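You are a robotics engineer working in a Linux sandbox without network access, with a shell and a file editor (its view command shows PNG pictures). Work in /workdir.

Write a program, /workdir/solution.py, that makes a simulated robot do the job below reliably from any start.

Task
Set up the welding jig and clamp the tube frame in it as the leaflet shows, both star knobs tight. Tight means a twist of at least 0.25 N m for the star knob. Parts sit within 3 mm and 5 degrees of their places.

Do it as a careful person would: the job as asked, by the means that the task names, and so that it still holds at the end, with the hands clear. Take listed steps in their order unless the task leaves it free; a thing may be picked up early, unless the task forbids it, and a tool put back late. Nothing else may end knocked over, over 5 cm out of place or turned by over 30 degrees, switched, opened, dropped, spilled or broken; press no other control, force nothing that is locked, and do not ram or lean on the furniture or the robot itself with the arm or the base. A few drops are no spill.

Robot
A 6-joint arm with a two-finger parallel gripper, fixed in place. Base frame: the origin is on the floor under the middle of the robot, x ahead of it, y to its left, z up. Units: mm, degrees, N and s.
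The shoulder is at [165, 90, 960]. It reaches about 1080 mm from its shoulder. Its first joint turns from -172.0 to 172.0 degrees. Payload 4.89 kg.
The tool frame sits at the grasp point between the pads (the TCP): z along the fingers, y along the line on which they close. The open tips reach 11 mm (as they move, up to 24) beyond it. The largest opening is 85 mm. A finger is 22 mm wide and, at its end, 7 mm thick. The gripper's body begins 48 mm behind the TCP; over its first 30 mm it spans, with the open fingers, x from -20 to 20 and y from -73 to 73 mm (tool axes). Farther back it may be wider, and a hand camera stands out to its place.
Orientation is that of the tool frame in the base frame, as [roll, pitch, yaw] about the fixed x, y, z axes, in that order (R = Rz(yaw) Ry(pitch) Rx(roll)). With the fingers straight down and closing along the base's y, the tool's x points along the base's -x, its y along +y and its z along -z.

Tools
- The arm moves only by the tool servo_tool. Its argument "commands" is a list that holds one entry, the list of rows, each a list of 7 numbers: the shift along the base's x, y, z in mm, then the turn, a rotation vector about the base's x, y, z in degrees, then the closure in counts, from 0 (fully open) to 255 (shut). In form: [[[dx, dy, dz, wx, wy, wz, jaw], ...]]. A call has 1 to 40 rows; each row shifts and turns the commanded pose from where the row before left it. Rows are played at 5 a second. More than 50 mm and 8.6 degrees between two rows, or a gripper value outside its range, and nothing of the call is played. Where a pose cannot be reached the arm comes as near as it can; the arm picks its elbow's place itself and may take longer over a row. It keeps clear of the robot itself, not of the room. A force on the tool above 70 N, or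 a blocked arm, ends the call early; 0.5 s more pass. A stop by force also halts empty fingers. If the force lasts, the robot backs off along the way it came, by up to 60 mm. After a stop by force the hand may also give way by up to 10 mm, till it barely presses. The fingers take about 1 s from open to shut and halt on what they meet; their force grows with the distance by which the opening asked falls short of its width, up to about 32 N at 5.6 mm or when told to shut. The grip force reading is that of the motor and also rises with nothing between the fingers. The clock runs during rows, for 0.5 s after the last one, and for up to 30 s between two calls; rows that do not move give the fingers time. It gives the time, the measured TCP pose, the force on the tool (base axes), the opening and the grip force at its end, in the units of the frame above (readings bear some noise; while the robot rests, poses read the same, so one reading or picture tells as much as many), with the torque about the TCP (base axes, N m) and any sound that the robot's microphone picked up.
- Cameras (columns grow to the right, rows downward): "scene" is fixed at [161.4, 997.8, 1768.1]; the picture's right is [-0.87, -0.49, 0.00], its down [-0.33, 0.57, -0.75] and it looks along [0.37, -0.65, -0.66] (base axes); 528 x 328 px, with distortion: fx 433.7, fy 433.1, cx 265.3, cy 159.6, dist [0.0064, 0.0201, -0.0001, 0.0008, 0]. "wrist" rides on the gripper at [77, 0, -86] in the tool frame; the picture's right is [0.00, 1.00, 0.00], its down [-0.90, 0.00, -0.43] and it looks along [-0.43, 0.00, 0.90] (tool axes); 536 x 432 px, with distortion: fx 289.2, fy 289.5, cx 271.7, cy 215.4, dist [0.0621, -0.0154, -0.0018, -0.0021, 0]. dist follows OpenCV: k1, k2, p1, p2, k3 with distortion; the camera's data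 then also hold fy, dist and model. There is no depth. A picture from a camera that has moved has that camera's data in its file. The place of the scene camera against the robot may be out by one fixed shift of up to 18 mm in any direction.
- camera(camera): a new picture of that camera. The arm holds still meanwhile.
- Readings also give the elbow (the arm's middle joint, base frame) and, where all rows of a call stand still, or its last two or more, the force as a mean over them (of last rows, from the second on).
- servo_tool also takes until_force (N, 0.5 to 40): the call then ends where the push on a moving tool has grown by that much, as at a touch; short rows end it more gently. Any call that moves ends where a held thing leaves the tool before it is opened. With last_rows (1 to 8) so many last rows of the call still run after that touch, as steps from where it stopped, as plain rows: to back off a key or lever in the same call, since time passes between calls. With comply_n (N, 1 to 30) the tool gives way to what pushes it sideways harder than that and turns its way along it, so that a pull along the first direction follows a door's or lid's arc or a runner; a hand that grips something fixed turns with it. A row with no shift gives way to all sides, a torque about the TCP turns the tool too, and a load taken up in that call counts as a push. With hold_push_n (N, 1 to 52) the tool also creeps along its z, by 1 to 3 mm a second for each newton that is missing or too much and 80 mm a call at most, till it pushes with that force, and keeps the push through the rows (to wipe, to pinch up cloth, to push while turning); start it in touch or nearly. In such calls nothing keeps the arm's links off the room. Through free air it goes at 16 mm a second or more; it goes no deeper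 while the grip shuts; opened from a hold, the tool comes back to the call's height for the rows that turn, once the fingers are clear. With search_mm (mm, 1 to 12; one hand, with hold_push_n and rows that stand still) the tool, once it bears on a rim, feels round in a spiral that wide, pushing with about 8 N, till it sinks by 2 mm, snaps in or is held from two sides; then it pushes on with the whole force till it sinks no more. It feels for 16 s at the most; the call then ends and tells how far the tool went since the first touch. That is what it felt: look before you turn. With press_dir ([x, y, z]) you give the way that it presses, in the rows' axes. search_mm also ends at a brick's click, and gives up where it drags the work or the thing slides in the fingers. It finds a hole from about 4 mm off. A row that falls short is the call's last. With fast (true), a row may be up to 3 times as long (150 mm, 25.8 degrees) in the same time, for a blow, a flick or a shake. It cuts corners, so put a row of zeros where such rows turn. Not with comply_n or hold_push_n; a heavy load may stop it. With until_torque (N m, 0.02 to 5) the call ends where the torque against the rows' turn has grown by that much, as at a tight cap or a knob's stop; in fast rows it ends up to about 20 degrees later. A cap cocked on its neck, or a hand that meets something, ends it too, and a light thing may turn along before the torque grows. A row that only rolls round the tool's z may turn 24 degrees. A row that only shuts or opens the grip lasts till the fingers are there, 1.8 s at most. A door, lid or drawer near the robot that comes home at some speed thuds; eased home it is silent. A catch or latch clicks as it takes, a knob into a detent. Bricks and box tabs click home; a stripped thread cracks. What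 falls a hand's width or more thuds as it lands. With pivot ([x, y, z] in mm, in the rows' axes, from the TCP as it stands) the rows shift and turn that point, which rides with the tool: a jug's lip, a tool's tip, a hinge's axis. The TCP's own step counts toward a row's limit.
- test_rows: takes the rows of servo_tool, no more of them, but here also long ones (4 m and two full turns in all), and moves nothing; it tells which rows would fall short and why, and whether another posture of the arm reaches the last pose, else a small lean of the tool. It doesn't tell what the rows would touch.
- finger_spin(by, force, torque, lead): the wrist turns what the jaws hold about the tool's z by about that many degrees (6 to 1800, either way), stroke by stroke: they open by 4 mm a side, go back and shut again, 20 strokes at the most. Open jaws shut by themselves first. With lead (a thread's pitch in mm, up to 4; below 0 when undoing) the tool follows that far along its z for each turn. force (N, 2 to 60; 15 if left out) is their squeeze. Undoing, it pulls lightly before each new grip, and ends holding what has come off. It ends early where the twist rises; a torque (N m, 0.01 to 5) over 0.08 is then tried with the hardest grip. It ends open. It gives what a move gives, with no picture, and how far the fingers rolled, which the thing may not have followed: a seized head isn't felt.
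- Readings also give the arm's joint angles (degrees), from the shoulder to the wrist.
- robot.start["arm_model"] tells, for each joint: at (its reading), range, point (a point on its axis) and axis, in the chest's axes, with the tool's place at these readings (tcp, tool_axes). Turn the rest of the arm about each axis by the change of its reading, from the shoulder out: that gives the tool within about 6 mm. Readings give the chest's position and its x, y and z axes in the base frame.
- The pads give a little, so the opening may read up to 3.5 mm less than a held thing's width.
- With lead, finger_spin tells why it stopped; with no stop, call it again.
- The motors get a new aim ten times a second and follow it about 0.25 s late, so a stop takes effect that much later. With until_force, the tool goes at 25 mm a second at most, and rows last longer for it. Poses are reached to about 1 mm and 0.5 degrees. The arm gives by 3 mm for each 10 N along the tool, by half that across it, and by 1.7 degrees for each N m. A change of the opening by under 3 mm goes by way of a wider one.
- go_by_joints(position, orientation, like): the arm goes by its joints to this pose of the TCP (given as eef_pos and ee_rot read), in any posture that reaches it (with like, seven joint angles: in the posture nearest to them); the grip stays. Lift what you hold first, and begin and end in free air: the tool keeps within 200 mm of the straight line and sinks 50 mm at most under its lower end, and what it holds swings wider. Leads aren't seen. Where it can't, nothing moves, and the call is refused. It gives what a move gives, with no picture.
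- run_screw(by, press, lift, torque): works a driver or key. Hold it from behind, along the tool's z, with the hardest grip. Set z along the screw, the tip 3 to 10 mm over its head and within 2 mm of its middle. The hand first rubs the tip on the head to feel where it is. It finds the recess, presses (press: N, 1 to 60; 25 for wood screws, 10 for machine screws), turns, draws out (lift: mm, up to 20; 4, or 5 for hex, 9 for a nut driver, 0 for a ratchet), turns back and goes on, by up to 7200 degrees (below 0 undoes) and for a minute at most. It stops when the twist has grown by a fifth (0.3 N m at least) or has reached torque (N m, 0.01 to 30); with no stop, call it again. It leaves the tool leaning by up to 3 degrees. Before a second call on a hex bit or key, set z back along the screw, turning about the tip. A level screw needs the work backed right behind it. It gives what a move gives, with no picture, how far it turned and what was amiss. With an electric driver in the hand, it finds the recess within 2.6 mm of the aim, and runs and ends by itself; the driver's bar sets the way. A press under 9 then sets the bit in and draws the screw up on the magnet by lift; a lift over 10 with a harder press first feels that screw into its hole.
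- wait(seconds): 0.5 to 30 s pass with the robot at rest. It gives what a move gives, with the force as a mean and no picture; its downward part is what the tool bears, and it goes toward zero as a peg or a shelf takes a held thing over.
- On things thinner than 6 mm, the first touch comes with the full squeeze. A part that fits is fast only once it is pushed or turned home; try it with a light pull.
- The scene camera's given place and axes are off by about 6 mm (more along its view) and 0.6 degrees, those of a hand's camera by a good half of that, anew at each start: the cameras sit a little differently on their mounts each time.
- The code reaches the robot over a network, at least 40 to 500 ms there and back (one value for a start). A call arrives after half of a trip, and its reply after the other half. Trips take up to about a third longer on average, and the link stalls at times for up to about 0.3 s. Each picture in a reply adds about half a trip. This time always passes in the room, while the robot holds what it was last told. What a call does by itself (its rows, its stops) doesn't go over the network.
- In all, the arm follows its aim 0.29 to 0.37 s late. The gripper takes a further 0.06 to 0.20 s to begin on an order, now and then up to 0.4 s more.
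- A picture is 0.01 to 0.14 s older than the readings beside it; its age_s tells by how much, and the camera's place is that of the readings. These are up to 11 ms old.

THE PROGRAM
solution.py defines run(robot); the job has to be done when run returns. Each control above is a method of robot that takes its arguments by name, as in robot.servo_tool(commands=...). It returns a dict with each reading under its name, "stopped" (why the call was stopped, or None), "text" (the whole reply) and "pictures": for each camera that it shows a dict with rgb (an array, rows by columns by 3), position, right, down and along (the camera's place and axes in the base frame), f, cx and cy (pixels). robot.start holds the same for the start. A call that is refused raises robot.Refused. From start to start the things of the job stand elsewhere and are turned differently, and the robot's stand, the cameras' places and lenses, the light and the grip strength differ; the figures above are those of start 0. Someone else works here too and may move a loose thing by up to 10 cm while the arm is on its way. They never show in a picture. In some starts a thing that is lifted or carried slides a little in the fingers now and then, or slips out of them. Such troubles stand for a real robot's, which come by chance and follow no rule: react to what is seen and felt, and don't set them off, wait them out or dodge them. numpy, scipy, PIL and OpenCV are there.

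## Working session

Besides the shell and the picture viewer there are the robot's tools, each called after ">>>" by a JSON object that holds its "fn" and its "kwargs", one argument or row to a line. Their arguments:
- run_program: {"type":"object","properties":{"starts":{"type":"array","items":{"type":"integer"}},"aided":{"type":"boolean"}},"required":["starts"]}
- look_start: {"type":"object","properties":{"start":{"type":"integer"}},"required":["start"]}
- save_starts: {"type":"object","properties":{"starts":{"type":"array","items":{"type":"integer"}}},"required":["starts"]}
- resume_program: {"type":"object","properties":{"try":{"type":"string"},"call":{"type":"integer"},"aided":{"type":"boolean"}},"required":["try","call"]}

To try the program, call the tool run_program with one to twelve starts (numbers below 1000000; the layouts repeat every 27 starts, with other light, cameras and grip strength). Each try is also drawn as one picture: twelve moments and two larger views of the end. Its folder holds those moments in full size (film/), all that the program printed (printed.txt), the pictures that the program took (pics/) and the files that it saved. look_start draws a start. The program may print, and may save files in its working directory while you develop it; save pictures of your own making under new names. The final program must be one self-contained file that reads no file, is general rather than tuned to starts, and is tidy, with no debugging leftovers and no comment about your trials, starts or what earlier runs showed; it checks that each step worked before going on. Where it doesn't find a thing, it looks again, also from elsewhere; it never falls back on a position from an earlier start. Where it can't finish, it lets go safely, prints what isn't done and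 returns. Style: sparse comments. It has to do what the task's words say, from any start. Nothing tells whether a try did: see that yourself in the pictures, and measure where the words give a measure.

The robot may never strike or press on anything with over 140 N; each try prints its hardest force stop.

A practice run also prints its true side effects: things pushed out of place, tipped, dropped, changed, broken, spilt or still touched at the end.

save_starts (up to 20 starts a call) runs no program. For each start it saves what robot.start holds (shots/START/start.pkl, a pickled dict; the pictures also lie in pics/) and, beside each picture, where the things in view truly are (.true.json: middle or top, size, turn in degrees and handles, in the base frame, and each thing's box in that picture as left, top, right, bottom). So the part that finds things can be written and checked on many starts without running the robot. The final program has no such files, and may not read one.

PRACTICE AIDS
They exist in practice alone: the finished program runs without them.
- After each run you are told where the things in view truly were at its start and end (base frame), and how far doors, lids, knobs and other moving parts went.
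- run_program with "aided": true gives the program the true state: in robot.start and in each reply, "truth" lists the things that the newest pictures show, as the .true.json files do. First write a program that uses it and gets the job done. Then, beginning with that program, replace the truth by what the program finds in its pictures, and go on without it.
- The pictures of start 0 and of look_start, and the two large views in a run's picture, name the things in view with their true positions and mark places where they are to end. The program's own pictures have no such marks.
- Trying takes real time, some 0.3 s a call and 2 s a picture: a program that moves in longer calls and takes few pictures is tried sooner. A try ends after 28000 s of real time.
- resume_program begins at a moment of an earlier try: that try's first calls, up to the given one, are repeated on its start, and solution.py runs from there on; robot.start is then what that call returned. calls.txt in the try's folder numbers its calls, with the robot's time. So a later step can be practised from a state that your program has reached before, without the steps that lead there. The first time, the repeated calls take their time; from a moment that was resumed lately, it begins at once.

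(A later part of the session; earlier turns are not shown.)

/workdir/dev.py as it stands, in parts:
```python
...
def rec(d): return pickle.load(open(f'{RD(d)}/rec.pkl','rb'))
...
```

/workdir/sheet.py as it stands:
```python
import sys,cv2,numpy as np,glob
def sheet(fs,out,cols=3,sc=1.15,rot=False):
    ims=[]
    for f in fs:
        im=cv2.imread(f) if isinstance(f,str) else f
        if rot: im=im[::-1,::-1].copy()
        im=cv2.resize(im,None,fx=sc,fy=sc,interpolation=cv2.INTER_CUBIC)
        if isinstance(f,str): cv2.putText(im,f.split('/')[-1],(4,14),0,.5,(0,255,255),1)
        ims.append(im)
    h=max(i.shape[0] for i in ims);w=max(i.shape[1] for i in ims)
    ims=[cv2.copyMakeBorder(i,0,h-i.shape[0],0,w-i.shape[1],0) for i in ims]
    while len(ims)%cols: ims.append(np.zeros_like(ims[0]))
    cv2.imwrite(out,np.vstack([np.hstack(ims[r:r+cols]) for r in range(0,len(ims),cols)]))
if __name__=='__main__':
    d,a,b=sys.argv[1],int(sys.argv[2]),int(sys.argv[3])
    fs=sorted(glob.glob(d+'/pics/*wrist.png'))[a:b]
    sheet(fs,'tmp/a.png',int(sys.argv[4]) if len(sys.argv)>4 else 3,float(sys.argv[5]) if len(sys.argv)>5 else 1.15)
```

>>> {"fn": "run_program", "kwargs": {
  "starts": [112,113,114,115,116,117,118,119,120,121,122,123]
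}}

```text
start 112: the program ran to its end; ended at 1340 s after 512 calls; force stops 0; side effects: none; picture: runs/021_start112/film.png
truly, at the start (base frame, mm): stop pin middle [636.0, -259.0, 766.0], turned -66.0 degrees; stop pin middle [570.0, -95.0, 768.0], turned 126.0 degrees; stop pin middle [466.0, -211.0, 766.0], turned -162.0 degrees; stop pin middle [497.0, 90.0, 766.0], turned 177.0 degrees; stop pin middle [889.0, -133.0, 766.0], turned 90.0 degrees; stop pin middle [833.0, -212.0, 766.0], turned 58.0 degrees; long frame tube middle [840.0, 202.0, 752.0], turned -103.0 degrees; short frame tube middle [639.0, 722.0, 752.0], turned 2.0 degrees; locating pin middle [576.0, -313.0, 773.0], turned -135.0 degrees; hinge barrel middle [794.0, -1.0, 751.0], turned 32.0 degrees; bridge clamp middle [621.0, -93.0, 746.0], turned -1.0 degrees; thick washer middle [486.0, -299.0, 745.0], turned -148.0 degrees; long frame tube middle [748.0, 436.0, 752.0], turned 166.0 degrees; short frame tube middle [658.0, 581.0, 752.0], turned 157.0 degrees; locating pin middle [724.0, -220.0, 773.0], turned -25.0 degrees; hinge barrel middle [811.0, -301.0, 751.0], turned 82.0 degrees
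truly, at the end (base frame, mm): stop pin middle [600.0, 50.0, 776.0], turned -50.0 degrees; stop pin middle [550.0, 100.0, 776.0], turned 156.0 degrees; stop pin middle [550.0, 300.0, 776.0], turned -108.0 degrees; stop pin middle [751.0, 300.0, 776.0], turned -168.0 degrees; stop pin middle [750.0, 100.0, 776.0], turned 105.0 degrees; stop pin middle [700.0, 350.0, 776.0], turned 102.0 degrees; long frame tube middle [726.0, 199.0, 784.0], turned -90.0 degrees; short frame tube middle [651.0, 74.0, 784.0], turned 180.0 degrees; locating pin middle [650.0, 100.0, 783.0], turned 180.0 degrees; hinge barrel middle [649.0, 300.0, 786.0], turned 137.0 degrees; bridge clamp middle [650.0, 150.0, 803.0], turned 90.0 degrees; thick washer middle [650.0, 150.0, 814.0], turned -103.0 degrees; long frame tube middle [575.0, 199.0, 784.0], turned 90.0 degrees; short frame tube middle [650.0, 325.0, 784.0], turned 0.0 degrees; locating pin middle [650.0, 300.0, 783.0], turned 95.0 degrees; hinge barrel middle [650.0, 100.0, 786.0], turned 22.0 degrees
The frame is clamped in the jig and both knobs are tight.
calls 512 cpu 65

start 113: the program ran to its end; ended at 1475 s after 644 calls; force stops 0; side effects: none; picture: runs/021_start113/film.png
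truly, at the start (base frame, mm): stop pin middle [593.0, -524.0, 766.0], turned 113.0 degrees; stop pin middle [731.0, -254.0, 766.0], turned 9.0 degrees; stop pin middle [737.0, -312.0, 766.0], turned -49.0 degrees; stop pin middle [568.0, -33.0, 766.0], turned 22.0 degrees; stop pin middle [656.0, -573.0, 766.0], turned 77.0 degrees; stop pin middle [708.0, -382.0, 766.0], turned 35.0 degrees; long frame tube middle [706.0, 174.0, 752.0], turned 1.0 degrees; short frame tube middle [715.0, 322.0, 752.0], turned 172.0 degrees; locating pin middle [948.0, -430.0, 773.0], turned -80.0 degrees; hinge barrel middle [889.0, 12.0, 751.0], turned -22.0 degrees; bridge clamp middle [852.0, -342.0, 746.0], turned -13.0 degrees; thick washer middle [777.0, -557.0, 745.0], turned -176.0 degrees; long frame tube middle [837.0, 242.0, 752.0], turned -8.0 degrees; short frame tube middle [696.0, 421.0, 752.0], turned 25.0 degrees; locating pin middle [739.0, -520.0, 750.0], turned 51.0 degrees; hinge barrel middle [583.0, -219.0, 751.0], turned 43.0 degrees
truly, at the end (base frame, mm): stop pin middle [700.0, -200.0, 776.0], turned 143.0 degrees; stop pin middle [800.0, 100.0, 776.0], turned 82.0 degrees; stop pin middle [850.0, -150.0, 776.0], turned -34.0 degrees; stop pin middle [850.0, 50.0, 776.0], turned 36.0 degrees; stop pin middle [650.0, 50.0, 776.0], turned 121.0 degrees; stop pin middle [650.0, -150.0, 776.0], turned 4.0 degrees; long frame tube middle [825.0, -50.0, 784.0], turned -90.0 degrees; short frame tube middle [750.0, -175.0, 784.0], turned 180.0 degrees; locating pin middle [750.0, 50.0, 783.0], turned -141.0 degrees; hinge barrel middle [750.0, 49.0, 786.0], turned -109.0 degrees; bridge clamp middle [750.0, -100.0, 803.0], turned 90.0 degrees; long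 frame tube middle [675.0, -49.0, 784.0], turned 90.0 degrees; short frame tube middle [750.0, 75.0, 784.0], turned 0.0 degrees; locating pin middle [750.0, -150.0, 783.0], turned -56.0 degrees; hinge barrel middle [749.0, -150.0, 786.0], turned -18.0 degrees; bridge clamp middle [750.0, 0.0, 803.0], turned 90.0 degrees
The frame is clamped in the jig and both knobs are tight.
calls 644 cpu 71

start 114: the program ran to its end; ended at 1270 s after 536 calls; force stops 0; side effects: none; picture: runs/021_start114/film.png
truly, at the start (base frame, mm): stop pin middle [346.0, -491.0, 766.0], turned 95.0 degrees; stop pin middle [121.0, -489.0, 766.0], turned 139.0 degrees; stop pin middle [189.0, -485.0, 766.0], turned -97.0 degrees; stop pin middle [426.0, -541.0, 766.0], turned 134.0 degrees; stop pin middle [469.0, -424.0, 766.0], turned 68.0 degrees; stop pin middle [393.0, -237.0, 766.0], turned -83.0 degrees; long frame tube middle [797.0, -114.0, 752.0], turned -42.0 degrees; short frame tube middle [835.0, 76.0, 752.0], turned 138.0 degrees; locating pin middle [641.0, -576.0, 773.0], turned -68.0 degrees; hinge barrel middle [794.0, -298.0, 751.0], turned -30.0 degrees; bridge clamp middle [251.0, -613.0, 746.0], turned -16.0 degrees; thick washer middle [353.0, -556.0, 745.0], turned -45.0 degrees; long frame tube middle [795.0, -20.0, 752.0], turned -46.0 degrees; short frame tube middle [1026.0, -58.0, 752.0], turned 59.0 degrees; locating pin middle [266.0, -337.0, 773.0], turned 90.0 degrees; hinge barrel middle [412.0, -409.0, 751.0], turned -132.0 degrees
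truly, at the end (base frame, mm): stop pin middle [459.0, -318.0, 776.0], turned 110.0 degrees; stop pin middle [459.0, -247.0, 776.0], turned -161.0 degrees; stop pin middle [601.0, -106.0, 776.0], turned -37.0 degrees; stop pin middle [601.0, -389.0, 776.0], turned 164.0 degrees; stop pin middle [743.0, -247.0, 776.0], turned 96.0 degrees; stop pin middle [743.0, -177.0, 776.0], turned -53.0 degrees; long frame tube middle [654.0, -301.0, 784.0], turned -135.0 degrees; short frame tube middle [690.0, -159.0, 784.0], turned -45.0 degrees; locating pin middle [672.0, -176.0, 783.0], turned 37.0 degrees; hinge barrel middle [672.0, -176.0, 786.0], turned 45.0 degrees; bridge clamp middle [566.0, -283.0, 803.0], turned 45.0 degrees; thick washer middle [637.0, -212.0, 814.0], turned 0.0 degrees; long frame tube middle [548.0, -194.0, 784.0], turned 45.0 degrees; short frame tube middle [512.0, -336.0, 784.0], turned 135.0 degrees; locating pin middle [531.0, -318.0, 783.0], turned 29.0 degrees; hinge barrel middle [531.0, -318.0, 786.0], turned 152.0 degrees
The frame is clamped in the jig and both knobs are tight.
calls 536 cpu 59

start 115: the program ran to its end; ended at 1303 s after 605 calls; force stops 0; side effects: none; picture: runs/021_start115/film.png
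truly, at the start (base frame, mm): stop pin middle [785.0, 31.0, 766.0], turned -151.0 degrees; stop pin middle [453.0, 122.0, 752.0], turned 93.0 degrees; stop pin middle [878.0, 46.0, 766.0], turned 16.0 degrees; stop pin middle [397.0, 228.0, 766.0], turned 169.0 degrees; stop pin middle [639.0, -27.0, 766.0], turned 91.0 degrees; stop pin middle [660.0, 429.0, 766.0], turned 63.0 degrees; long frame tube middle [316.0, 576.0, 752.0], turned -144.0 degrees; short frame tube middle [74.0, 619.0, 752.0], turned -14.0 degrees; locating pin middle [897.0, 292.0, 773.0], turned -166.0 degrees; hinge barrel middle [801.0, 412.0, 751.0], turned 19.0 degrees; bridge clamp middle [682.0, 151.0, 746.0], turned 51.0 degrees; thick washer middle [878.0, 168.0, 745.0], turned 112.0 degrees; long frame tube middle [263.0, 626.0, 752.0], turned 48.0 degrees; short frame tube middle [294.0, 765.0, 752.0], turned -146.0 degrees; locating pin middle [747.0, -29.0, 773.0], turned 16.0 degrees; hinge barrel middle [530.0, 542.0, 751.0], turned 151.0 degrees
truly, at the end (base frame, mm): stop pin middle [389.0, 531.0, 776.0], turned -91.0 degrees; stop pin middle [459.0, 247.0, 776.0], turned 41.0 degrees; stop pin middle [530.0, 247.0, 776.0], turned 31.0 degrees; stop pin middle [601.0, 390.0, 776.0], turned -176.0 degrees; stop pin middle [318.0, 388.0, 776.0], turned 76.0 degrees; stop pin middle [460.0, 531.0, 776.0], turned 79.0 degrees; long frame tube middle [406.0, 336.0, 784.0], turned 135.0 degrees; short frame tube middle [371.0, 478.0, 784.0], turned 45.0 degrees; locating pin middle [389.0, 460.0, 783.0], turned -46.0 degrees; hinge barrel middle [530.0, 318.0, 786.0], turned -41.0 degrees; bridge clamp middle [424.0, 424.0, 803.0], turned 135.0 degrees; thick washer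 middle [495.0, 354.0, 814.0], turned 143.0 degrees; long frame tube middle [513.0, 441.0, 784.0], turned -45.0 degrees; short frame tube middle [548.0, 300.0, 784.0], turned -135.0 degrees; locating pin middle [530.0, 318.0, 783.0], turned -12.0 degrees; hinge barrel middle [389.0, 459.0, 786.0], turned -119.0 degrees
The frame is clamped in the jig and both knobs are tight.
calls 605 cpu 51

start 116: the program ran to its end; ended at 1498 s after 665 calls; force stops 0; side effects: none; picture: runs/021_start116/film.png
truly, at the start (base frame, mm): stop pin middle [591.0, -173.0, 766.0], turned 91.0 degrees; stop pin middle [711.0, -571.0, 766.0], turned -41.0 degrees; stop pin middle [841.0, -434.0, 766.0], turned -157.0 degrees; stop pin middle [578.0, -399.0, 766.0], turned 81.0 degrees; stop pin middle [897.0, -315.0, 766.0], turned -132.0 degrees; stop pin middle [616.0, -607.0, 766.0], turned -102.0 degrees; long frame tube middle [833.0, 114.0, 752.0], turned 172.0 degrees; short frame tube middle [699.0, 311.0, 752.0], turned 167.0 degrees; locating pin middle [614.0, -305.0, 773.0], turned 73.0 degrees; hinge barrel middle [850.0, -362.0, 751.0], turned 98.0 degrees; bridge clamp middle [733.0, -408.0, 746.0], turned -2.0 degrees; thick washer middle [832.0, -559.0, 745.0], turned 147.0 degrees; long frame tube middle [725.0, 212.0, 752.0], turned 178.0 degrees; short frame tube middle [716.0, 419.0, 752.0], turned 158.0 degrees; locating pin middle [764.0, -596.0, 773.0], turned 126.0 degrees; hinge barrel middle [656.0, -304.0, 751.0], turned 174.0 degrees
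truly, at the end (base frame, mm): stop pin middle [850.0, 0.0, 776.0], turned 107.0 degrees; stop pin middle [800.0, 50.0, 776.0], turned 6.0 degrees; stop pin middle [650.0, -200.0, 776.0], turned -143.0 degrees; stop pin middle [700.0, -250.0, 776.0], turned 51.0 degrees; stop pin middle [850.0, -200.0, 776.0], turned -132.0 degrees; stop pin middle [650.0, -1.0, 776.0], turned -56.0 degrees; long frame tube middle [675.0, -101.0, 784.0], turned 90.0 degrees; short frame tube middle [750.0, -226.0, 784.0], turned 180.0 degrees; locating pin middle [750.0, 0.0, 783.0], turned 28.0 degrees; hinge barrel middle [749.0, 0.0, 786.0], turned 38.0 degrees; bridge clamp middle [750.0, -51.0, 803.0], turned 90.0 degrees; thick washer middle [750.0, -50.0, 814.0], turned 176.0 degrees; long frame tube middle [825.0, -100.0, 784.0], turned -90.0 degrees; short frame tube middle [750.0, 26.0, 784.0], turned 0.0 degrees; locating pin middle [750.0, -200.0, 783.0], turned 79.0 degrees; hinge barrel middle [751.0, -200.0, 786.0], turned 173.0 degrees
The frame is clamped in the jig and both knobs are tight.
calls 665 cpu 69

start 117: the program ran to its end; ended at 1546 s after 697 calls; force stops 0; side effects: none; picture: runs/021_start117/film.png
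truly, at the start (base frame, mm): stop pin middle [803.0, -347.0, 766.0], turned 90.0 degrees; stop pin middle [581.0, -184.0, 766.0], turned 121.0 degrees; stop pin middle [577.0, -472.0, 766.0], turned -138.0 degrees; stop pin middle [825.0, -559.0, 766.0], turned -166.0 degrees; stop pin middle [751.0, -345.0, 766.0], turned -155.0 degrees; stop pin middle [573.0, -333.0, 766.0], turned -22.0 degrees; long frame tube middle [780.0, 145.0, 752.0], turned -3.0 degrees; short frame tube middle [727.0, 275.0, 752.0], turned 179.0 degrees; locating pin middle [717.0, -421.0, 773.0], turned -171.0 degrees; hinge barrel middle [832.0, -441.0, 751.0], turned -13.0 degrees; bridge clamp middle [659.0, -646.0, 746.0], turned 2.0 degrees; thick washer middle [982.0, -97.0, 745.0], turned 29.0 degrees; long frame tube middle [750.0, 200.0, 752.0], turned 1.0 degrees; short frame tube middle [705.0, 382.0, 752.0], turned -49.0 degrees; locating pin middle [917.0, -298.0, 773.0], turned -4.0 degrees; hinge barrel middle [622.0, -309.0, 751.0], turned 146.0 degrees
truly, at the end (base frame, mm): stop pin middle [850.0, -200.0, 776.0], turned 90.0 degrees; stop pin middle [850.0, 0.0, 776.0], turned 133.0 degrees; stop pin middle [700.0, -250.0, 776.0], turned -168.0 degrees; stop pin middle [650.0, 0.0, 776.0], turned -121.0 degrees; stop pin middle [800.0, 50.0, 776.0], turned -124.0 degrees; stop pin middle [650.0, -200.0, 776.0], turned 110.0 degrees; long frame tube middle [825.0, -100.0, 784.0], turned -90.0 degrees; short frame tube middle [749.0, -225.0, 784.0], turned 180.0 degrees; locating pin middle [750.0, -1.0, 783.0], turned -36.0 degrees; hinge barrel middle [750.0, -1.0, 786.0], turned -58.0 degrees; bridge clamp middle [750.0, -49.0, 803.0], turned 90.0 degrees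; thick washer middle [750.0, -150.0, 814.0], turned 30.0 degrees; long frame tube middle [675.0, -100.0, 784.0], turned 90.0 degrees; short frame tube middle [750.0, 26.0, 784.0], turned 0.0 degrees; locating pin middle [750.0, -200.0, 783.0], turned -78.0 degrees; hinge barrel middle [750.0, -200.0, 786.0], turned 172.0 degrees
The frame is clamped in the jig and both knobs are tight.
calls 697 cpu 93

start 118: the program ran to its end; ended at 2409 s after 1081 calls; force stops 0; side effects: none; picture: runs/021_start118/film.png
truly, at the start (base frame, mm): stop pin middle [563.0, -376.0, 766.0], turned -86.0 degrees; stop pin middle [960.0, -413.0, 766.0], turned -42.0 degrees; stop pin middle [670.0, -534.0, 766.0], turned -85.0 degrees; stop pin middle [910.0, -583.0, 766.0], turned 120.0 degrees; stop pin middle [587.0, -55.0, 766.0], turned 8.0 degrees; stop pin middle [569.0, -184.0, 766.0], turned 113.0 degrees; long frame tube middle [736.0, 178.0, 752.0], turned -174.0 degrees; short frame tube middle [974.0, 453.0, 752.0], turned -3.0 degrees; locating pin middle [689.0, -248.0, 773.0], turned -36.0 degrees; hinge barrel middle [926.0, -226.0, 751.0], turned -12.0 degrees; bridge clamp middle [729.0, -393.0, 746.0], turned -5.0 degrees; thick washer middle [745.0, -568.0, 745.0], turned 11.0 degrees; long frame tube middle [727.0, 238.0, 752.0], turned 1.0 degrees; short frame tube middle [749.0, 343.0, 752.0], turned 173.0 degrees; locating pin middle [625.0, -552.0, 773.0], turned 86.0 degrees; hinge barrel middle [941.0, -307.0, 751.0], turned 57.0 degrees
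truly, at the end (base frame, mm): stop pin middle [800.0, 100.0, 776.0], turned -41.0 degrees; stop pin middle [650.0, 50.0, 776.0], turned -11.0 degrees; stop pin middle [700.0, -200.0, 776.0], turned -83.0 degrees; stop pin middle [650.0, -150.0, 776.0], turned 150.0 degrees; stop pin middle [850.0, 50.0, 776.0], turned 22.0 degrees; stop pin middle [850.0, -150.0, 776.0], turned 128.0 degrees; long frame tube middle [675.0, -50.0, 784.0], turned 90.0 degrees; short frame tube middle [750.0, -175.0, 784.0], turned 180.0 degrees; locating pin middle [750.0, 50.0, 783.0], turned 84.0 degrees; hinge barrel middle [749.0, 50.0, 786.0], turned 108.0 degrees; bridge clamp middle [750.0, -100.0, 803.0], turned 90.0 degrees; thick washer middle [750.0, 0.0, 814.0], turned 41.0 degrees; long frame tube middle [825.0, -50.0, 784.0], turned -90.0 degrees; short frame tube middle [750.0, 75.0, 784.0], turned 0.0 degrees; locating pin middle [750.0, -150.0, 783.0], turned 55.0 degrees; hinge barrel middle [750.0, -149.0, 786.0], turned -3.0 degrees
Not done: no star knob is to be seen; still to be mounted: star knob
calls 1081 cpu 365

start 119: the program ran to its end; ended at 1278 s after 533 calls; force stops 0; side effects: none; picture: runs/021_start119/film.png
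truly, at the start (base frame, mm): stop pin middle [884.0, -384.0, 766.0], turned 60.0 degrees; stop pin middle [584.0, -427.0, 766.0], turned -117.0 degrees; stop pin middle [617.0, -576.0, 766.0], turned -108.0 degrees; stop pin middle [639.0, -293.0, 766.0], turned 173.0 degrees; stop pin middle [788.0, -401.0, 766.0], turned -123.0 degrees; stop pin middle [856.0, -289.0, 766.0], turned -106.0 degrees; long frame tube middle [783.0, 146.0, 752.0], turned 0.0 degrees; short frame tube middle [656.0, 343.0, 752.0], turned 35.0 degrees; locating pin middle [864.0, -626.0, 773.0], turned -120.0 degrees; hinge barrel middle [994.0, -259.0, 751.0], turned 134.0 degrees; bridge clamp middle [733.0, -410.0, 746.0], turned 0.0 degrees; thick washer middle [856.0, -463.0, 745.0], turned -8.0 degrees; long frame tube middle [750.0, 200.0, 752.0], turned 1.0 degrees; short frame tube middle [793.0, 447.0, 752.0], turned 102.0 degrees; locating pin middle [803.0, -308.0, 773.0], turned 163.0 degrees; hinge barrel middle [827.0, -549.0, 751.0], turned 2.0 degrees
truly, at the end (base frame, mm): stop pin middle [650.0, 0.0, 776.0], turned 75.0 degrees; stop pin middle [700.0, -251.0, 776.0], turned -102.0 degrees; stop pin middle [850.0, -201.0, 776.0], turned -78.0 degrees; stop pin middle [800.0, 50.0, 776.0], turned -98.0 degrees; stop pin middle [850.0, 0.0, 776.0], turned -93.0 degrees; stop pin middle [650.0, -200.0, 776.0], turned -61.0 degrees; long frame tube middle [825.0, -100.0, 784.0], turned -90.0 degrees; short frame tube middle [750.0, 25.0, 784.0], turned 0.0 degrees; locating pin middle [750.0, -200.0, 783.0], turned 180.0 degrees; hinge barrel middle [750.0, -200.0, 786.0], turned 45.0 degrees; bridge clamp middle [749.0, -50.0, 803.0], turned 90.0 degrees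; thick washer middle [750.0, -150.0, 814.0], turned 37.0 degrees; long frame tube middle [675.0, -100.0, 784.0], turned 90.0 degrees; short frame tube middle [750.0, -226.0, 784.0], turned -180.0 degrees; locating pin middle [750.0, 0.0, 783.0], turned 103.0 degrees; hinge barrel middle [750.0, 0.0, 786.0], turned -43.0 degrees
The frame is clamped in the jig and both knobs are tight.
calls 533 cpu 62

start 120: the program ran to its end; ended at 1429 s after 592 calls; force stops 0; side effects: none; picture: runs/021_start120/film.png
truly, at the start (base frame, mm): stop pin middle [931.0, -286.0, 766.0], turned 7.0 degrees; stop pin middle [617.0, -4.0, 766.0], turned 132.0 degrees; stop pin middle [687.0, -461.0, 766.0], turned 173.0 degrees; stop pin middle [944.0, -147.0, 766.0], turned 113.0 degrees; stop pin middle [867.0, -360.0, 766.0], turned 87.0 degrees; stop pin middle [797.0, -397.0, 766.0], turned 10.0 degrees; long frame tube middle [987.0, 172.0, 752.0], turned 81.0 degrees; short frame tube middle [753.0, 293.0, 752.0], turned -8.0 degrees; locating pin middle [690.0, -402.0, 773.0], turned -177.0 degrees; hinge barrel middle [698.0, -142.0, 751.0], turned -3.0 degrees; bridge clamp middle [811.0, -165.0, 746.0], turned -97.0 degrees; thick washer middle [765.0, -480.0, 745.0], turned 176.0 degrees; long frame tube middle [772.0, 392.0, 752.0], turned -10.0 degrees; short frame tube middle [741.0, 546.0, 752.0], turned -64.0 degrees; locating pin middle [796.0, -266.0, 773.0], turned -90.0 degrees; hinge barrel middle [1015.0, -173.0, 751.0], turned 47.0 degrees
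truly, at the end (base frame, mm): stop pin middle [700.0, -51.0, 776.0], turned 36.0 degrees; stop pin middle [900.0, 149.0, 776.0], turned 147.0 degrees; stop pin middle [700.0, 150.0, 776.0], turned -144.0 degrees; stop pin middle [850.0, 200.0, 776.0], turned 128.0 degrees; stop pin middle [900.0, -51.0, 776.0], turned 102.0 degrees; stop pin middle [750.0, -101.0, 776.0], turned 38.0 degrees; long frame tube middle [724.0, 50.0, 784.0], turned 90.0 degrees; short frame tube middle [800.0, 175.0, 784.0], turned 0.0 degrees; locating pin middle [800.0, -50.0, 783.0], turned 138.0 degrees; hinge barrel middle [800.0, 150.0, 786.0], turned 12.0 degrees; bridge clamp middle [801.0, 99.0, 803.0], turned -90.0 degrees; thick washer middle [800.0, 99.0, 814.0], turned -138.0 degrees; long frame tube middle [875.0, 50.0, 784.0], turned -90.0 degrees; short frame tube middle [800.0, -76.0, 784.0], turned 180.0 degrees; locating pin middle [800.0, 150.0, 783.0], turned 31.0 degrees; hinge barrel middle [800.0, -51.0, 786.0], turned -28.0 degrees
The frame is clamped in the jig and both knobs are tight.
calls 592 cpu 74

start 121: the program ran to its end; ended at 1382 s after 623 calls; force stops 0; side effects: none; picture: runs/021_start121/film.png
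truly, at the start (base frame, mm): stop pin middle [560.0, 108.0, 766.0], turned -16.0 degrees; stop pin middle [905.0, -254.0, 766.0], turned -114.0 degrees; stop pin middle [617.0, -557.0, 766.0], turned 11.0 degrees; stop pin middle [562.0, -128.0, 766.0], turned 51.0 degrees; stop pin middle [595.0, -513.0, 766.0], turned 80.0 degrees; stop pin middle [534.0, -332.0, 766.0], turned -147.0 degrees; long frame tube middle [653.0, 177.0, 752.0], turned 2.0 degrees; short frame tube middle [637.0, 455.0, 752.0], turned -158.0 degrees; locating pin middle [861.0, -483.0, 773.0], turned 3.0 degrees; hinge barrel middle [888.0, -10.0, 751.0], turned 63.0 degrees; bridge clamp middle [683.0, -344.0, 746.0], turned 3.0 degrees; thick washer middle [843.0, -392.0, 745.0], turned -20.0 degrees; long frame tube middle [706.0, 240.0, 752.0], turned -8.0 degrees; short frame tube middle [641.0, 329.0, 752.0], turned -177.0 degrees; locating pin middle [688.0, -481.0, 773.0], turned 20.0 degrees; hinge barrel middle [734.0, -548.0, 751.0], turned 35.0 degrees
truly, at the end (base frame, mm): stop pin middle [750.0, 100.0, 776.0], turned -46.0 degrees; stop pin middle [800.0, 50.0, 776.0], turned -84.0 degrees; stop pin middle [650.0, -200.0, 776.0], turned 41.0 degrees; stop pin middle [600.0, 50.0, 776.0], turned 36.0 degrees; stop pin middle [800.0, -150.0, 776.0], turned 125.0 degrees; stop pin middle [600.0, -150.0, 776.0], turned -132.0 degrees; long frame tube middle [776.0, -50.0, 784.0], turned -90.0 degrees; short frame tube middle [699.0, -174.0, 784.0], turned -180.0 degrees; locating pin middle [700.0, -150.0, 783.0], turned -55.0 degrees; hinge barrel middle [699.0, 51.0, 786.0], turned 168.0 degrees; bridge clamp middle [699.0, 0.0, 803.0], turned 89.0 degrees;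 thick washer middle [700.0, -100.0, 814.0], turned -4.0 degrees; long frame tube middle [625.0, -50.0, 784.0], turned 90.0 degrees; short frame tube middle [700.0, 75.0, 784.0], turned 0.0 degrees; locating pin middle [700.0, 50.0, 783.0], turned 155.0 degrees; hinge barrel middle [700.0, -149.0, 786.0], turned -10.0 degrees
The frame is clamped in the jig and both knobs are tight.
calls 623 cpu 67

start 122: the program ran to its end; ended at 1234 s after 546 calls; force stops 0; side effects: none; picture: runs/021_start122/film.png
truly, at the start (base frame, mm): stop pin middle [531.0, 44.0, 766.0], turned 152.0 degrees; stop pin middle [533.0, -91.0, 766.0], turned 39.0 degrees; stop pin middle [571.0, -150.0, 766.0], turned -13.0 degrees; stop pin middle [895.0, -41.0, 766.0], turned 130.0 degrees; stop pin middle [725.0, -378.0, 766.0], turned -23.0 degrees; stop pin middle [788.0, -359.0, 766.0], turned 35.0 degrees; long frame tube middle [737.0, 290.0, 752.0], turned -6.0 degrees; short frame tube middle [607.0, 423.0, 752.0], turned 177.0 degrees; locating pin middle [706.0, -466.0, 773.0], turned -160.0 degrees; hinge barrel middle [815.0, -172.0, 751.0], turned -157.0 degrees; bridge clamp middle [679.0, -224.0, 746.0], turned -166.0 degrees; thick washer middle [853.0, -126.0, 745.0], turned 78.0 degrees; long frame tube middle [700.0, 350.0, 752.0], turned 1.0 degrees; short frame tube middle [598.0, 572.0, 752.0], turned 33.0 degrees; locating pin middle [842.0, -233.0, 773.0], turned -114.0 degrees; hinge barrel middle [612.0, -449.0, 751.0], turned 122.0 degrees
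truly, at the end (base frame, mm): stop pin middle [750.0, 200.0, 776.0], turned 167.0 degrees; stop pin middle [800.0, -50.0, 776.0], turned 54.0 degrees; stop pin middle [650.0, -100.0, 776.0], turned 49.0 degrees; stop pin middle [800.0, 150.0, 776.0], turned 145.0 degrees; stop pin middle [600.0, 150.0, 776.0], turned 22.0 degrees; stop pin middle [600.0, -50.0, 776.0], turned 46.0 degrees; long frame tube middle [775.0, 49.0, 784.0], turned -90.0 degrees; short frame tube middle [700.0, -76.0, 784.0], turned 180.0 degrees; locating pin middle [700.0, -50.0, 783.0], turned 155.0 degrees; hinge barrel middle [700.0, 150.0, 786.0], turned -37.0 degrees; bridge clamp middle [700.0, 0.0, 803.0], turned -90.0 degrees; thick washer middle [700.0, 99.0, 814.0], turned 93.0 degrees; long frame tube middle [625.0, 50.0, 784.0], turned 90.0 degrees; short frame tube middle [700.0, 175.0, 784.0], turned 0.0 degrees; locating pin middle [700.0, 150.0, 783.0], turned 10.0 degrees; hinge barrel middle [700.0, -51.0, 786.0], turned 77.0 degrees
The frame is clamped in the jig and both knobs are tight.
calls 546 cpu 58

start 123: the program ran to its end; ended at 1782 s after 787 calls; force stops 0; side effects: none; picture: runs/021_start123/film.png
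truly, at the start (base frame, mm): stop pin middle [688.0, 90.0, 766.0], turned -5.0 degrees; stop pin middle [666.0, 190.0, 766.0], turned 7.0 degrees; stop pin middle [472.0, 338.0, 766.0], turned -118.0 degrees; stop pin middle [328.0, 340.0, 766.0], turned -162.0 degrees; stop pin middle [782.0, 459.0, 766.0], turned -126.0 degrees; stop pin middle [754.0, 225.0, 766.0], turned 13.0 degrees; long frame tube middle [262.0, 723.0, 752.0], turned 35.0 degrees; short frame tube middle [145.0, 850.0, 752.0], turned -175.0 degrees; locating pin middle [722.0, 277.0, 773.0], turned 38.0 degrees; hinge barrel middle [510.0, 641.0, 751.0], turned 168.0 degrees; bridge clamp middle [589.0, 308.0, 746.0], turned 49.0 degrees; thick washer middle [504.0, 157.0, 745.0], turned -27.0 degrees; long frame tube middle [212.0, 775.0, 752.0], turned 48.0 degrees; short frame tube middle [-54.0, 878.0, 752.0], turned 24.0 degrees; locating pin middle [405.0, 290.0, 773.0], turned -157.0 degrees; hinge barrel middle [735.0, 367.0, 751.0], turned -62.0 degrees
truly, at the end (base frame, mm): stop pin middle [388.0, 389.0, 776.0], turned 25.0 degrees; stop pin middle [460.0, 388.0, 776.0], turned 37.0 degrees; stop pin middle [318.0, 672.0, 776.0], turned -4.0 degrees; stop pin middle [390.0, 672.0, 776.0], turned -124.0 degrees; stop pin middle [531.0, 530.0, 776.0], turned -106.0 degrees; stop pin middle [247.0, 530.0, 776.0], turned 72.0 degrees; long frame tube middle [337.0, 476.0, 784.0], turned 135.0 degrees; short frame tube middle [299.0, 620.0, 784.0], turned 43.0 degrees; locating pin middle [460.0, 460.0, 783.0], turned -23.0 degrees; hinge barrel middle [460.0, 460.0, 786.0], turned -103.0 degrees; bridge clamp middle [354.0, 566.0, 803.0], turned 135.0 degrees; thick washer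 middle [424.0, 495.0, 814.0], turned -41.0 degrees; long frame tube middle [443.0, 583.0, 784.0], turned -45.0 degrees; short frame tube middle [478.0, 442.0, 784.0], turned -135.0 degrees; locating pin middle [318.0, 600.0, 783.0], turned -53.0 degrees; hinge barrel middle [318.0, 600.0, 786.0], turned 59.0 degrees
The frame is clamped in the jig and both knobs are tight.
calls 787 cpu 116
```

```bash
cd /workdir; python summ.py 021 | cut -c1-1600 | grep -v '^$'
```

```text
021_start112 found 20 112!row 8: held thing 116+stop pin@[467,-212,766]q0.97 122+stop pin@[466,-211,766]q0.93 146sto-4 n n n n 287loc-2 371bri14>-0 460shift star knob 483+star knob@[621,479,753]q0.98 END [0.4, 0.0, 1.2, 0.4, 1.2, 0.9] 
021_start113 found 20 59sto17>-2 n n 252+short tube@[777,465,752]q0.91 252!fingers missed short tube 272sho3 n n 346shift locating pin 372+locating pin@[700,251,749]ax[-0,-0.99,-0.12]q0.97 372shift locating pin 397+locating pin@[700,231,773]q1.00 479bri16>2 505bri15>-0 584shift star knob 608+star knob@[719,230,753]q0.96 END [0.4, 0.5, 0.8, 0.4, 0.2, 0.5] 
021_start114 found 20 49sto21>0 89sto-2 146sto-2 n 203+long tube@[844,-106,752]q0.73 203!fingers missed long tube n n n END [0.5, 0.5, 0.8, 0.5, 1.1, 0.2] 
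021_start115 found 20 78sto18>-2 143sto-2 148shift stop pin 169+stop pin@[749,312,752]ax[-0,0.87,0]q0.98 169shift stop pin 186+stop pin@[750,311,766]q1.00 n n n n 364loc-2 452bri14>0 568+star knob@[31,758,753]q0.95 568!fingers missed star knob END [0.9, 0.2, 0.7, 0.4, 0.0, 0.1] 
021_start116 found 20 91sto-2 n n 218forget long tube 218!long tube is not at its place 218recount 220reclaim long tube [-75.0, 0.0, 0.0] 226+long tube@[712,-61,784]q0.75 232+long tube@[709,-61,785]~q0.83 232shift long tube 252+long tube@[820,179,752]q0.96 n n n 416loc-2 505bri14>-0 532shift washer 557+washer@[700,279,745]q1.00 611shift star knob 633+star knob@[719,180,753]q0.97 END [0.2, 0.5, 1.0, 0.9, 0.4, 0.1] 
021_start117 found 20 47!row 8: held thing 49recount 51+stop pin@[582,-184,766]q1.00 57+stop pin@[581,-185,766]q1.00 110sto18>-2 127!row 8: held thing 129recount 131+stop pin@[560,-375,766]ax[0,0,-1]q0.46 137+stop pin@[565,-366,752]ax[-0.13,-0.99,0]q0.97 150sto-2 173shift stop pin 190+stop pin@[800,-360,752]ax[-0,-0.86,0]q1.00 190shift stop pin 210+stop pin@[760,-598,766]q1.00 223sto17>-2 n n n n 388!row 7: held thing 390recount 400+locating pin@[915,-296,773]q1.00 406+locating pin@[914,-296,773]q0.74 n 442loc-2 472!row 8: held thing 474recount 484+hinge barrel@[612,-303,751]q1.00 490+hinge barrel@[612,-303,751]q1.00 540bri15>0 638shift star knob 659+star knob@[719,181,753]q0.84 END [0.3, 0.6, 1.1, 1.0, 0.3, 0.8] 
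021_start118 found 20 54sto-2 72sto-2 110sto17>-2 n n n 248shift short tube 267+short tube@[761,269,752]q0.99 n 316loc-2 507!star knob does not get tight 507take_off star knob 514forget star knob 514!fingers missed star knob 514recount 527reclaim star knob [0.0, 50.0, 47.0] 612+star knob@[640,-232,780]ax[-0.01,-0.88,-0.47]~q0.62 632shift star knob 652+star knob@[720,229,753]q1.00 654+star knob@[729,147,788]ax[-0,-0.88,0.47]~q0.69 674shift star knob 677!star knob is no longer where it was 677recount 694+star knob@[670,-38,810]ax[0,-0,-1]q0.66 775+star knob@[640,-234,783]ax[-0.02,-0.87,-0.49]~q0.63 877+star knob@[639,-234,783]ax[-0.01,-0.86,-0.51]~q0.64 883!no star knob is to be seen 883recount 974+star knob@[639,-235,784]ax[-0.01,-0.88,-0.48]~q0.63 1074+star knob@[784,-245,776]ax[0.01,0.78,0.63]~q0.58 1080!no star knob is to be seen END [0.2, 0.6, 0.8, 0.2, 0.0, 0.1] 
021_start119 found 20 108sto-2 169+long tube@[829,125,752]q0.71 169!fingers missed long tube n n n n 317loc-2 386shift bridge clamp 408+bridge clamp@[780,178,746]q0.98 END [0.4, 0.5, 0.5, 0.5, 0.1, 0.4] 
021_start120 found 20 111sto-2 133sto-2 152sto-2 n n n n 325loc-2 369shift bridge clamp 391+bridge clamp@[870,-292,746]q0.98 408bri14>-0 415shift bridge clamp 439+bridge clamp@[889,-230,746]q0.98 456bri14>0 531shift star knob 554+star knob@[770,329,753]q0.98 END [0.7, 0.2, 0.3, 0.5, 0.9, 1.3] 
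021_start121 found 20 82+washer@[725,113,777]q0.89 95sto-2 98shift washer 116!fingers missed washer 150sto-2 n 231+long tube@[659,274,752]q0.95 231!fingers missed long tube n n n 361loc-2 380loc-2 450bri14>0 476bri14>0 563shift star knob 586+star knob@[669,230,753]q0.82 END [0.3, 0.4, 0.7, 1.0, 0.9, 0.1] 
021_start122 found 20 n 193lon2 n n 254+short tube@[618,361,752]q0.99 254!fingers missed short tube n 489shift star knob 511+star knob@[670,330,753]q0.97 END [0.4, 0.6, 0.3, 0.6, 0.5, 0.5] 
021_start123 found 20 64sto-2 85sto-2 97!row 9: held thing 99recount 101+stop pin@[474,339,766]q0.65 107+stop pin@[474,339,766]q0.96 118sto19>-2 161sto22>0 183sto-2 n n n n 293!row 10: held thin 297+short tube@[-32,833,752]ax[-0.24,0.97,0]q1.00 303+short tube@[-32,833,752]ax[-0.24,0.97,0]q1.00 n 331shift short tube 354+short tube@[162,764,752]q0.98 n 435loc-2 449!row 18: held thin 451recount 477+hinge barrel@[409,625,808]ax[-0,0.44,0]q0.48 483+hinge barrel@[409,626,808]ax[-0.83,-0.56,0]q0.48 483shift hinge barrel 500+hinge barrel@[157,692,751]ax[-0.87,-0,0]q0.72 527hin42>0 534shift hinge barrel 554+hinge barrel@[155,692,751]q1.00 n n 627bri14>-0 662!row 8: held thing 666+washer@[504,167,745]q1.00 672+washer@[504,167,745]q1.00 n 726shift star knob 750+star knob@[621,338,753]q1.00 n END [0.3, 0.6, 2.1, 0.5, 0.4, 0.5] 
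```

View /workdir/runs/021_start118/film.png

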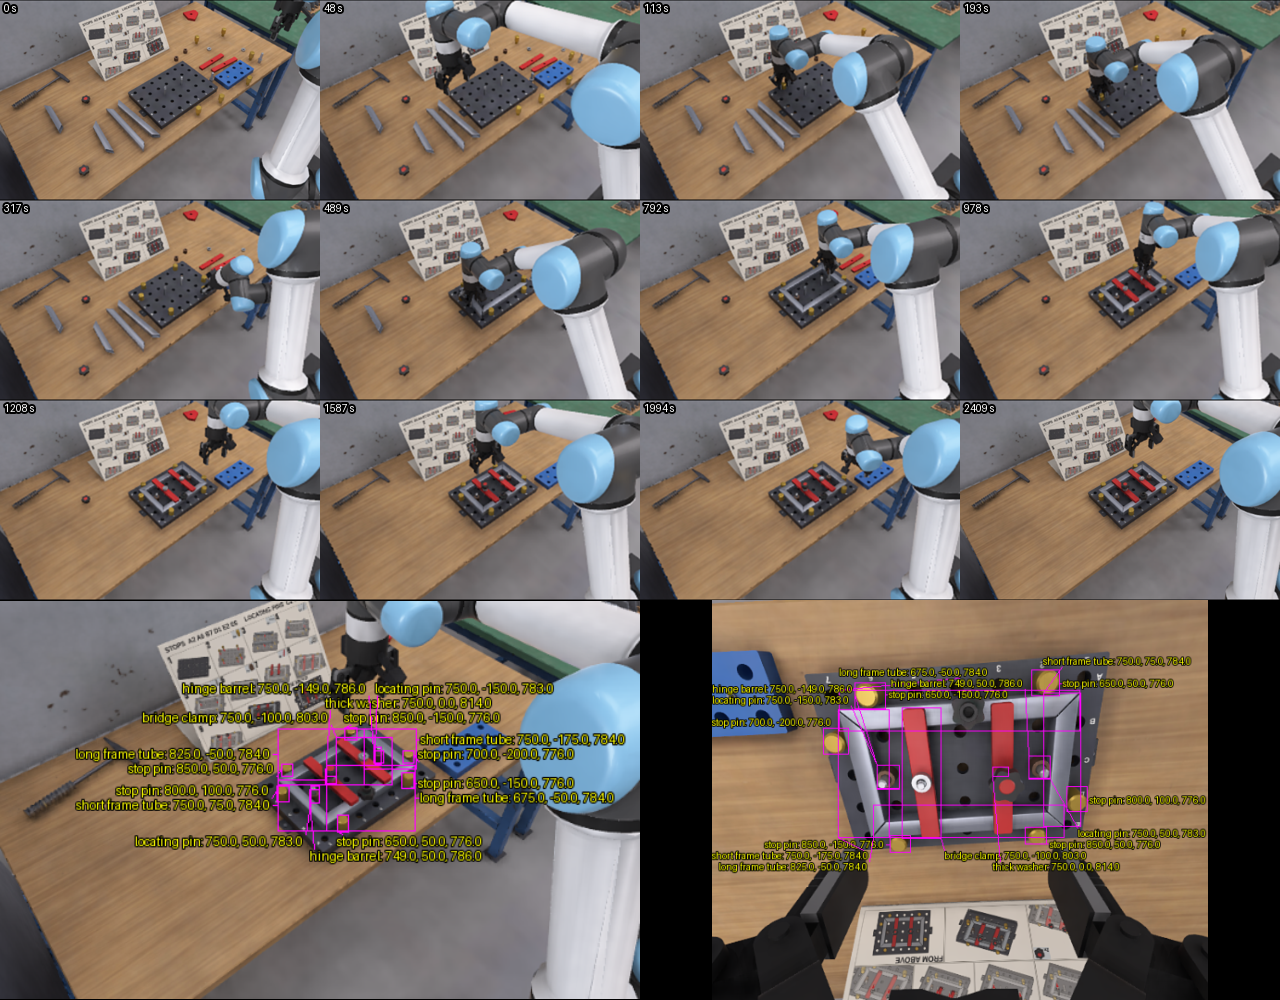

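```bash
cd /workdir && awk '$1>=488 && $1<=515' runs/021_start118/log.txt | cut -c1-230; python - <<'EOF'
from dev import *
R=rec('021_start118')
for i,(n,k,r) in enumerate(R['calls'],1):
    if n=='finger_spin': print(i,[l for l in r['text'].split('\n') if not l.startswith(('time','eef','ee_','force','moment','joint a','elbow','chest','grip_f','opening','joints al'))])
EOF
awk '$1>=527' runs/021_start118/log.txt | grep -E "observe|> search|> study|> shift|> mount|!" | cut -c1-200 | head -50
```

```text
488 servo n2 d[0.9, -1.0, 0.0] j101  -> t1031 [665.6, 470.9, 774.1] [-179.8, 0.1, -147.2] F[-0.3, -0.9, 0.1] M[0.02, -0.02, -0.01] o51.1 
489 servo n2 d[-0.7, 0.2, 0.1] j101  -> t1032 [664.8, 471.6, 774.4] [179.7, -0.1, -146.7] F[0.9, -0.8, -0.1] M[0.0, -0.02, 0.01] o51.1 
490 servo n2 d[0.1, -0.5, -0.2] j101  -> t1034 [664.9, 471.4, 774.3] [-179.7, 0.1, -147.3] F[0.3, -0.4, -0.3] M[-0.03, 0.0, -0.01] o51.1 
491 servo n2 d[0.0, -0.3, -0.1] j101  -> t1035 [665.0, 471.4, 773.0] [179.8, 0.0, -146.8] F[-0.1, -0.2, 0.7] M[-0.02, -0.05, -0.02] o51.1 
492 servo n2 d[0.0, 0.0, 0.0] j253  -> t1037 [665.0, 471.4, 773.1] [179.8, 0.0, -146.8] F[0.0, -0.3, 0.1] M[-0.01, -0.03, -0.02] o36.3 
492 < grip True
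492 < take plan(c0.3 t0,0 w37 o51,45)
492 > insert plan(c0.3 t0,0 w37 o51,45)
493 servo n34 d[85.2, -471.6, 108.2] j253  -> t1045 [751.5, -0.6, 880.8] [-179.6, 0.0, 164.9] F[0.3, -0.6, -0.5] M[0.0, -0.02, 0.03] o36.3 
493 > aim_load plan(c0.3 t0,0 w37 o51,45)
494 cam
494 < seat_in_fingers [0.7, 0.0, 33.2]
494 < jig_offset [-0.01, -0.18, 0.0]
494 < aim_load [750.5, -0.4, 852.6]
494 > lower [750.5, -0.4, 852.6] 10 12
495 servo n2 d[0.1, -0.2, -18.9] j253 until_force=8 -> t1047 [750.7, 0.4, 862.5] [-179.8, -0.4, 164.9] F[0.0, 0.8, 0.4] M[0.0, 0.01, -0.01] o36.3 
496 servo n2 d[0.2, -1.0, -0.4] j253  -> t1048 [751.4, -0.2, 862.4] [179.9, 0.3, 164.9] F[0.7, 0.1, -0.9] M[0.0, 0.01, 0.03] o36.3 
497 servo n2 d[-0.5, -0.4, -0.3] j253  -> t1050 [750.9, -0.8, 861.3] [179.6, -0.2, 165.4] F[0.4, 2.2, -0.8] M[0.07, 0.01, 0.0] o36.3 
498 servo n2 d[0.0, 0.2, 0.8] j253  -> t1051 [750.8, -0.5, 862.2] [-179.7, 0.0, 164.9] F[0.3, 0.3, -0.2] M[0.03, -0.05, 0.01] o36.3 
499 servo n2 d[0.1, -0.1, -0.1] j253  -> t1052 [750.8, -1.6, 862.1] [-179.8, 0.0, 164.9] F[0.0, -0.1, -1.1] M[-0.02, 0.0, 0.0] o36.3 
500 servo n9 d[0.1, 1.0, -22.0] j253 until_force=8 -> t1054 [750.5, -0.2, 859.3] [179.7, -0.1, 165.0] F[-0.6, 2.9, -3.6] M[0.11, -0.04, 0.0] o36.3 stopped in row 3: the force on the tool changed by as much as was asked; the comman
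500 < lower 7.20
500 < insert [750.5, -0.4, 852.6]
500 > tighten [750.5, -0.4, 852.6]
501 finge n0 d[0.0, 0.0, 0.0] j0 by=1800 lead=1.5 force=15 torque=0.45 -> t1076 [750.8, -2.3, 861.2] [180.0, -0.1, -165.0] F[0.5, 0.0, -0.5] M[0.01, 0.01, -0.02] o0.1 the grip shut on nothing 'time: 1076.4\neef_pos: [750.8, -2.3, 
502 finge n0 d[0.0, 0.0, 0.0] j0 by=1800 lead=1.5 force=15 torque=0.45 -> t1079 [750.8, -2.3, 861.2] [180.0, -0.1, -165.0] F[0.8, 0.2, 0.5] M[0.02, -0.02, 0.0] o0.1 the jaws are shut, and hold nothing 'time: 1078.9\neef_pos: [750.
503 finge n0 d[0.0, 0.0, 0.0] j0 by=1800 lead=1.5 force=15 torque=0.45 -> t1081 [750.8, -2.3, 861.2] [180.0, -0.1, -165.0] F[-0.4, 0.5, -0.3] M[0.02, 0.03, 0.02] o0.1 the jaws are shut, and hold nothing 'time: 1081.3\neef_pos: [75
504 finge n0 d[0.0, 0.0, 0.0] j0 by=1800 lead=1.5 force=15 torque=0.45 -> t1084 [750.8, -2.3, 861.2] [180.0, -0.1, -165.0] F[0.4, -1.2, -0.1] M[0.0, 0.0, 0.03] o0.1 the jaws are shut, and hold nothing 'time: 1083.8\neef_pos: [750.
504 < tighten False
504 > enter star knob@[749.8, -0.1, 832.4]~ [0.0, 50.0, 47.0]
505 servo n2 d[0.0, 0.0, 0.0] j101  -> t1086 [750.8, -2.3, 861.2] [180.0, -0.1, -165.0] F[0.4, 0.0, 0.5] M[0.0, 0.0, -0.03] o51.7 
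506 servo n4 d[0.1, 0.0, 30.0] j101  -> t1088 [750.3, -3.5, 890.6] [180.0, 0.0, -165.0] F[0.6, 0.6, 0.2] M[0.02, -0.02, 0.02] o51.7 
507 servo n2 d[0.0, 0.0, 45.0] j101  -> t1089 [751.2, -1.6, 936.1] [180.0, 0.0, -165.0] F[0.1, -0.2, 0.5] M[0.0, -0.02, -0.01] o51.7 
507 ! mount the star knob does not get tight
507 ! advance the star knob does not get tight
507 > recover
507 > empty_hand
507 > search stop pin
507 > search long tube
507 > search short tube
507 > search locating pin
507 > search hinge barrel
507 > search bridge clamp
507 > search washer
507 > search star knob
507 > advance
507 > take_off star knob@[749.8, -0.1, 832.4]~
507 > grip star knob@[749.8, -0.1, 832.4]~ plan(c0.3 t0,0 w37 o51,45)
508 servo n4 d[-0.7, 2.0, -7.8] j101  -> t1091 [750.4, -0.0, 928.6] [180.0, -0.1, -180.0] F[-0.3, -0.1, -0.3] M[-0.01, -0.02, 0.04] o51.7 
509 servo n16 d[-0.1, -0.1, -75.2] j101 until_force=6 -> t1095 [749.8, -1.2, 853.2] [180.0, -0.1, -180.0] F[-0.1, 0.8, 0.5] M[-0.01, -0.02, 0.0] o51.7 
510 servo n2 d[0.4, 1.0, 0.0] j101  -> t1096 [750.7, 0.4, 852.6] [180.0, -0.1, -180.0] F[-0.5, -0.3, -0.4] M[0.0, 0.0, -0.05] o51.7 
511 servo n2 d[0.0, 0.0, 0.0] j253  -> t1098 [750.6, 0.3, 852.6] [180.0, -0.1, -180.0] F[0.8, 0.2, -0.1] M[0.0, -0.01, 0.0] o0.1 
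512 servo n2 d[0.0, 0.0, 0.0] j101  -> t1101 [750.6, 0.3, 852.6] [180.0, -0.1, -180.0] F[0.0, 0.8, 0.5] M[0.0, 0.03, 0.0] o51.6 
513 servo n4 d[0.1, -0.0, 30.0] j101  -> t1102 [750.2, 0.7, 882.9] [180.0, -0.1, -180.0] F[-0.4, 1.1, -0.3] M[0.0, -0.01, -0.01] o51.6 
514 servo n2 d[0.1, -0.0, 45.0] j101  -> t1104 [750.2, -0.7, 927.3] [180.0, -0.1, -180.0] F[0.3, -0.5, 0.4] M[0.05, 0.01, 0.0] o51.6 
514 < grip False
514 > forget star knob@[749.8, -0.1, 832.4]~
514 ! take_off the fingers missed the star knob
514 ! advance the fingers missed the star knob
514 > recover
514 > empty_hand
514 > recount
514 > doubt_frame
514 > measure long tube@[824.8, -49.9, 784.9]
515 servo n14 d[74.8, -5.0, 56.8] j1  -> t1108 [825.6, -5.6, 984.2] [180.0, 0.4, 90.1] F[-0.4, 0.1, 0.0] M[-0.01, 0.01, -0.01] o85.0 
501 ['mean force: [0.01, 0.0, 0.18]', 'fingers rolled: 150.0', 'strokes: 2', 'stopped: the grip shut on nothing']
502 ['mean force: [-0.1, 0.03, 0.01]', 'fingers rolled: 0.0', 'strokes: 0', 'stopped: the jaws are shut, and hold nothing']
503 ['mean force: [-0.03, 0.12, -0.03]', 'fingers rolled: 0.0', 'strokes: 0', 'stopped: the jaws are shut, and hold nothing']
504 ['mean force: [0.13, -0.16, -0.01]', 'fingers rolled: 0.0', 'strokes: 0', 'stopped: the jaws are shut, and hold nothing']
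670 ['mean force: [-0.03, 0.13, 0.06]', 'fingers rolled: 1050.0', 'strokes: 7']
671 ['mean force: [0.01, 0.09, 0.1]', 'fingers rolled: 663.0', 'strokes: 6', 'stopped: the twist at the wrist rose to the torque asked for']
531 > search star knob
533 < observe []
544 < observe []
565 < observe []
591 < observe []
612 < observe [star knob@[640.7, -232.6, 780.8]ax[-0.01, -0.88, -0.47]~q0.62]
612 > study star knob@[640.7, -232.6, 780.8]ax[-0.01, -0.88, -0.47]~q0.62
619 < observe []
632 > mount star knob [0.0, 50.0, 47.0]
632 > shift star knob@[974.2, 294.4, 753.4]q0.96 [719.9, 230.0, 740.4]
635 < observe []
646 > study star knob@[719.9, 230.0, 753.4]
652 < observe [star knob@[720.2, 229.2, 753.4]q1.00]
654 < observe [star knob@[729.5, 147.9, 788.3]ax[-0.0, -0.88, 0.47]~q0.69]
674 > shift star knob@[729.5, 147.9, 788.3]ax[-0.0, -0.88, 0.47]~q0.69 [719.9, 230.0, 740.4]
677 < observe []
677 ! inspect the star knob is no longer where it was
677 ! take the star knob is no longer where it was
677 ! shift the star knob is no longer where it was
677 ! free the star knob is no longer where it was
677 ! advance the star knob is no longer where it was
692 > search star knob
694 < observe [star knob@[670.8, -38.4, 810.4]ax[0.0, -0.0, -1.0]q0.66]
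694 > study star knob@[670.8, -38.4, 810.4]ax[0.0, -0.0, -1.0]q0.66
700 < observe []
710 < observe []
731 < observe []
753 < observe []
775 < observe [star knob@[640.2, -234.3, 783.1]ax[-0.02, -0.87, -0.49]~q0.63]
775 > study star knob@[640.2, -234.3, 783.1]ax[-0.02, -0.87, -0.49]~q0.63
781 < observe []
797 > mount star knob [0.0, -50.0, 47.0]
797 > search star knob
799 < observe []
809 < observe []
830 < observe []
855 < observe []
877 < observe [star knob@[639.5, -234.0, 783.2]ax[-0.01, -0.86, -0.51]~q0.64]
877 > study star knob@[639.5, -234.0, 783.2]ax[-0.01, -0.86, -0.51]~q0.64
883 < observe []
883 ! choose no star knob is to be seen
883 ! mount no star knob is to be seen
883 ! advance no star knob is to be seen
896 > search star knob
898 < observe []
909 < observe []
930 < observe []
952 < observe []
974 < observe [star knob@[639.9, -235.0, 784.4]ax[-0.01, -0.88, -0.48]~q0.63]
974 > study star knob@[639.9, -235.0, 784.4]ax[-0.01, -0.88, -0.48]~q0.63
```

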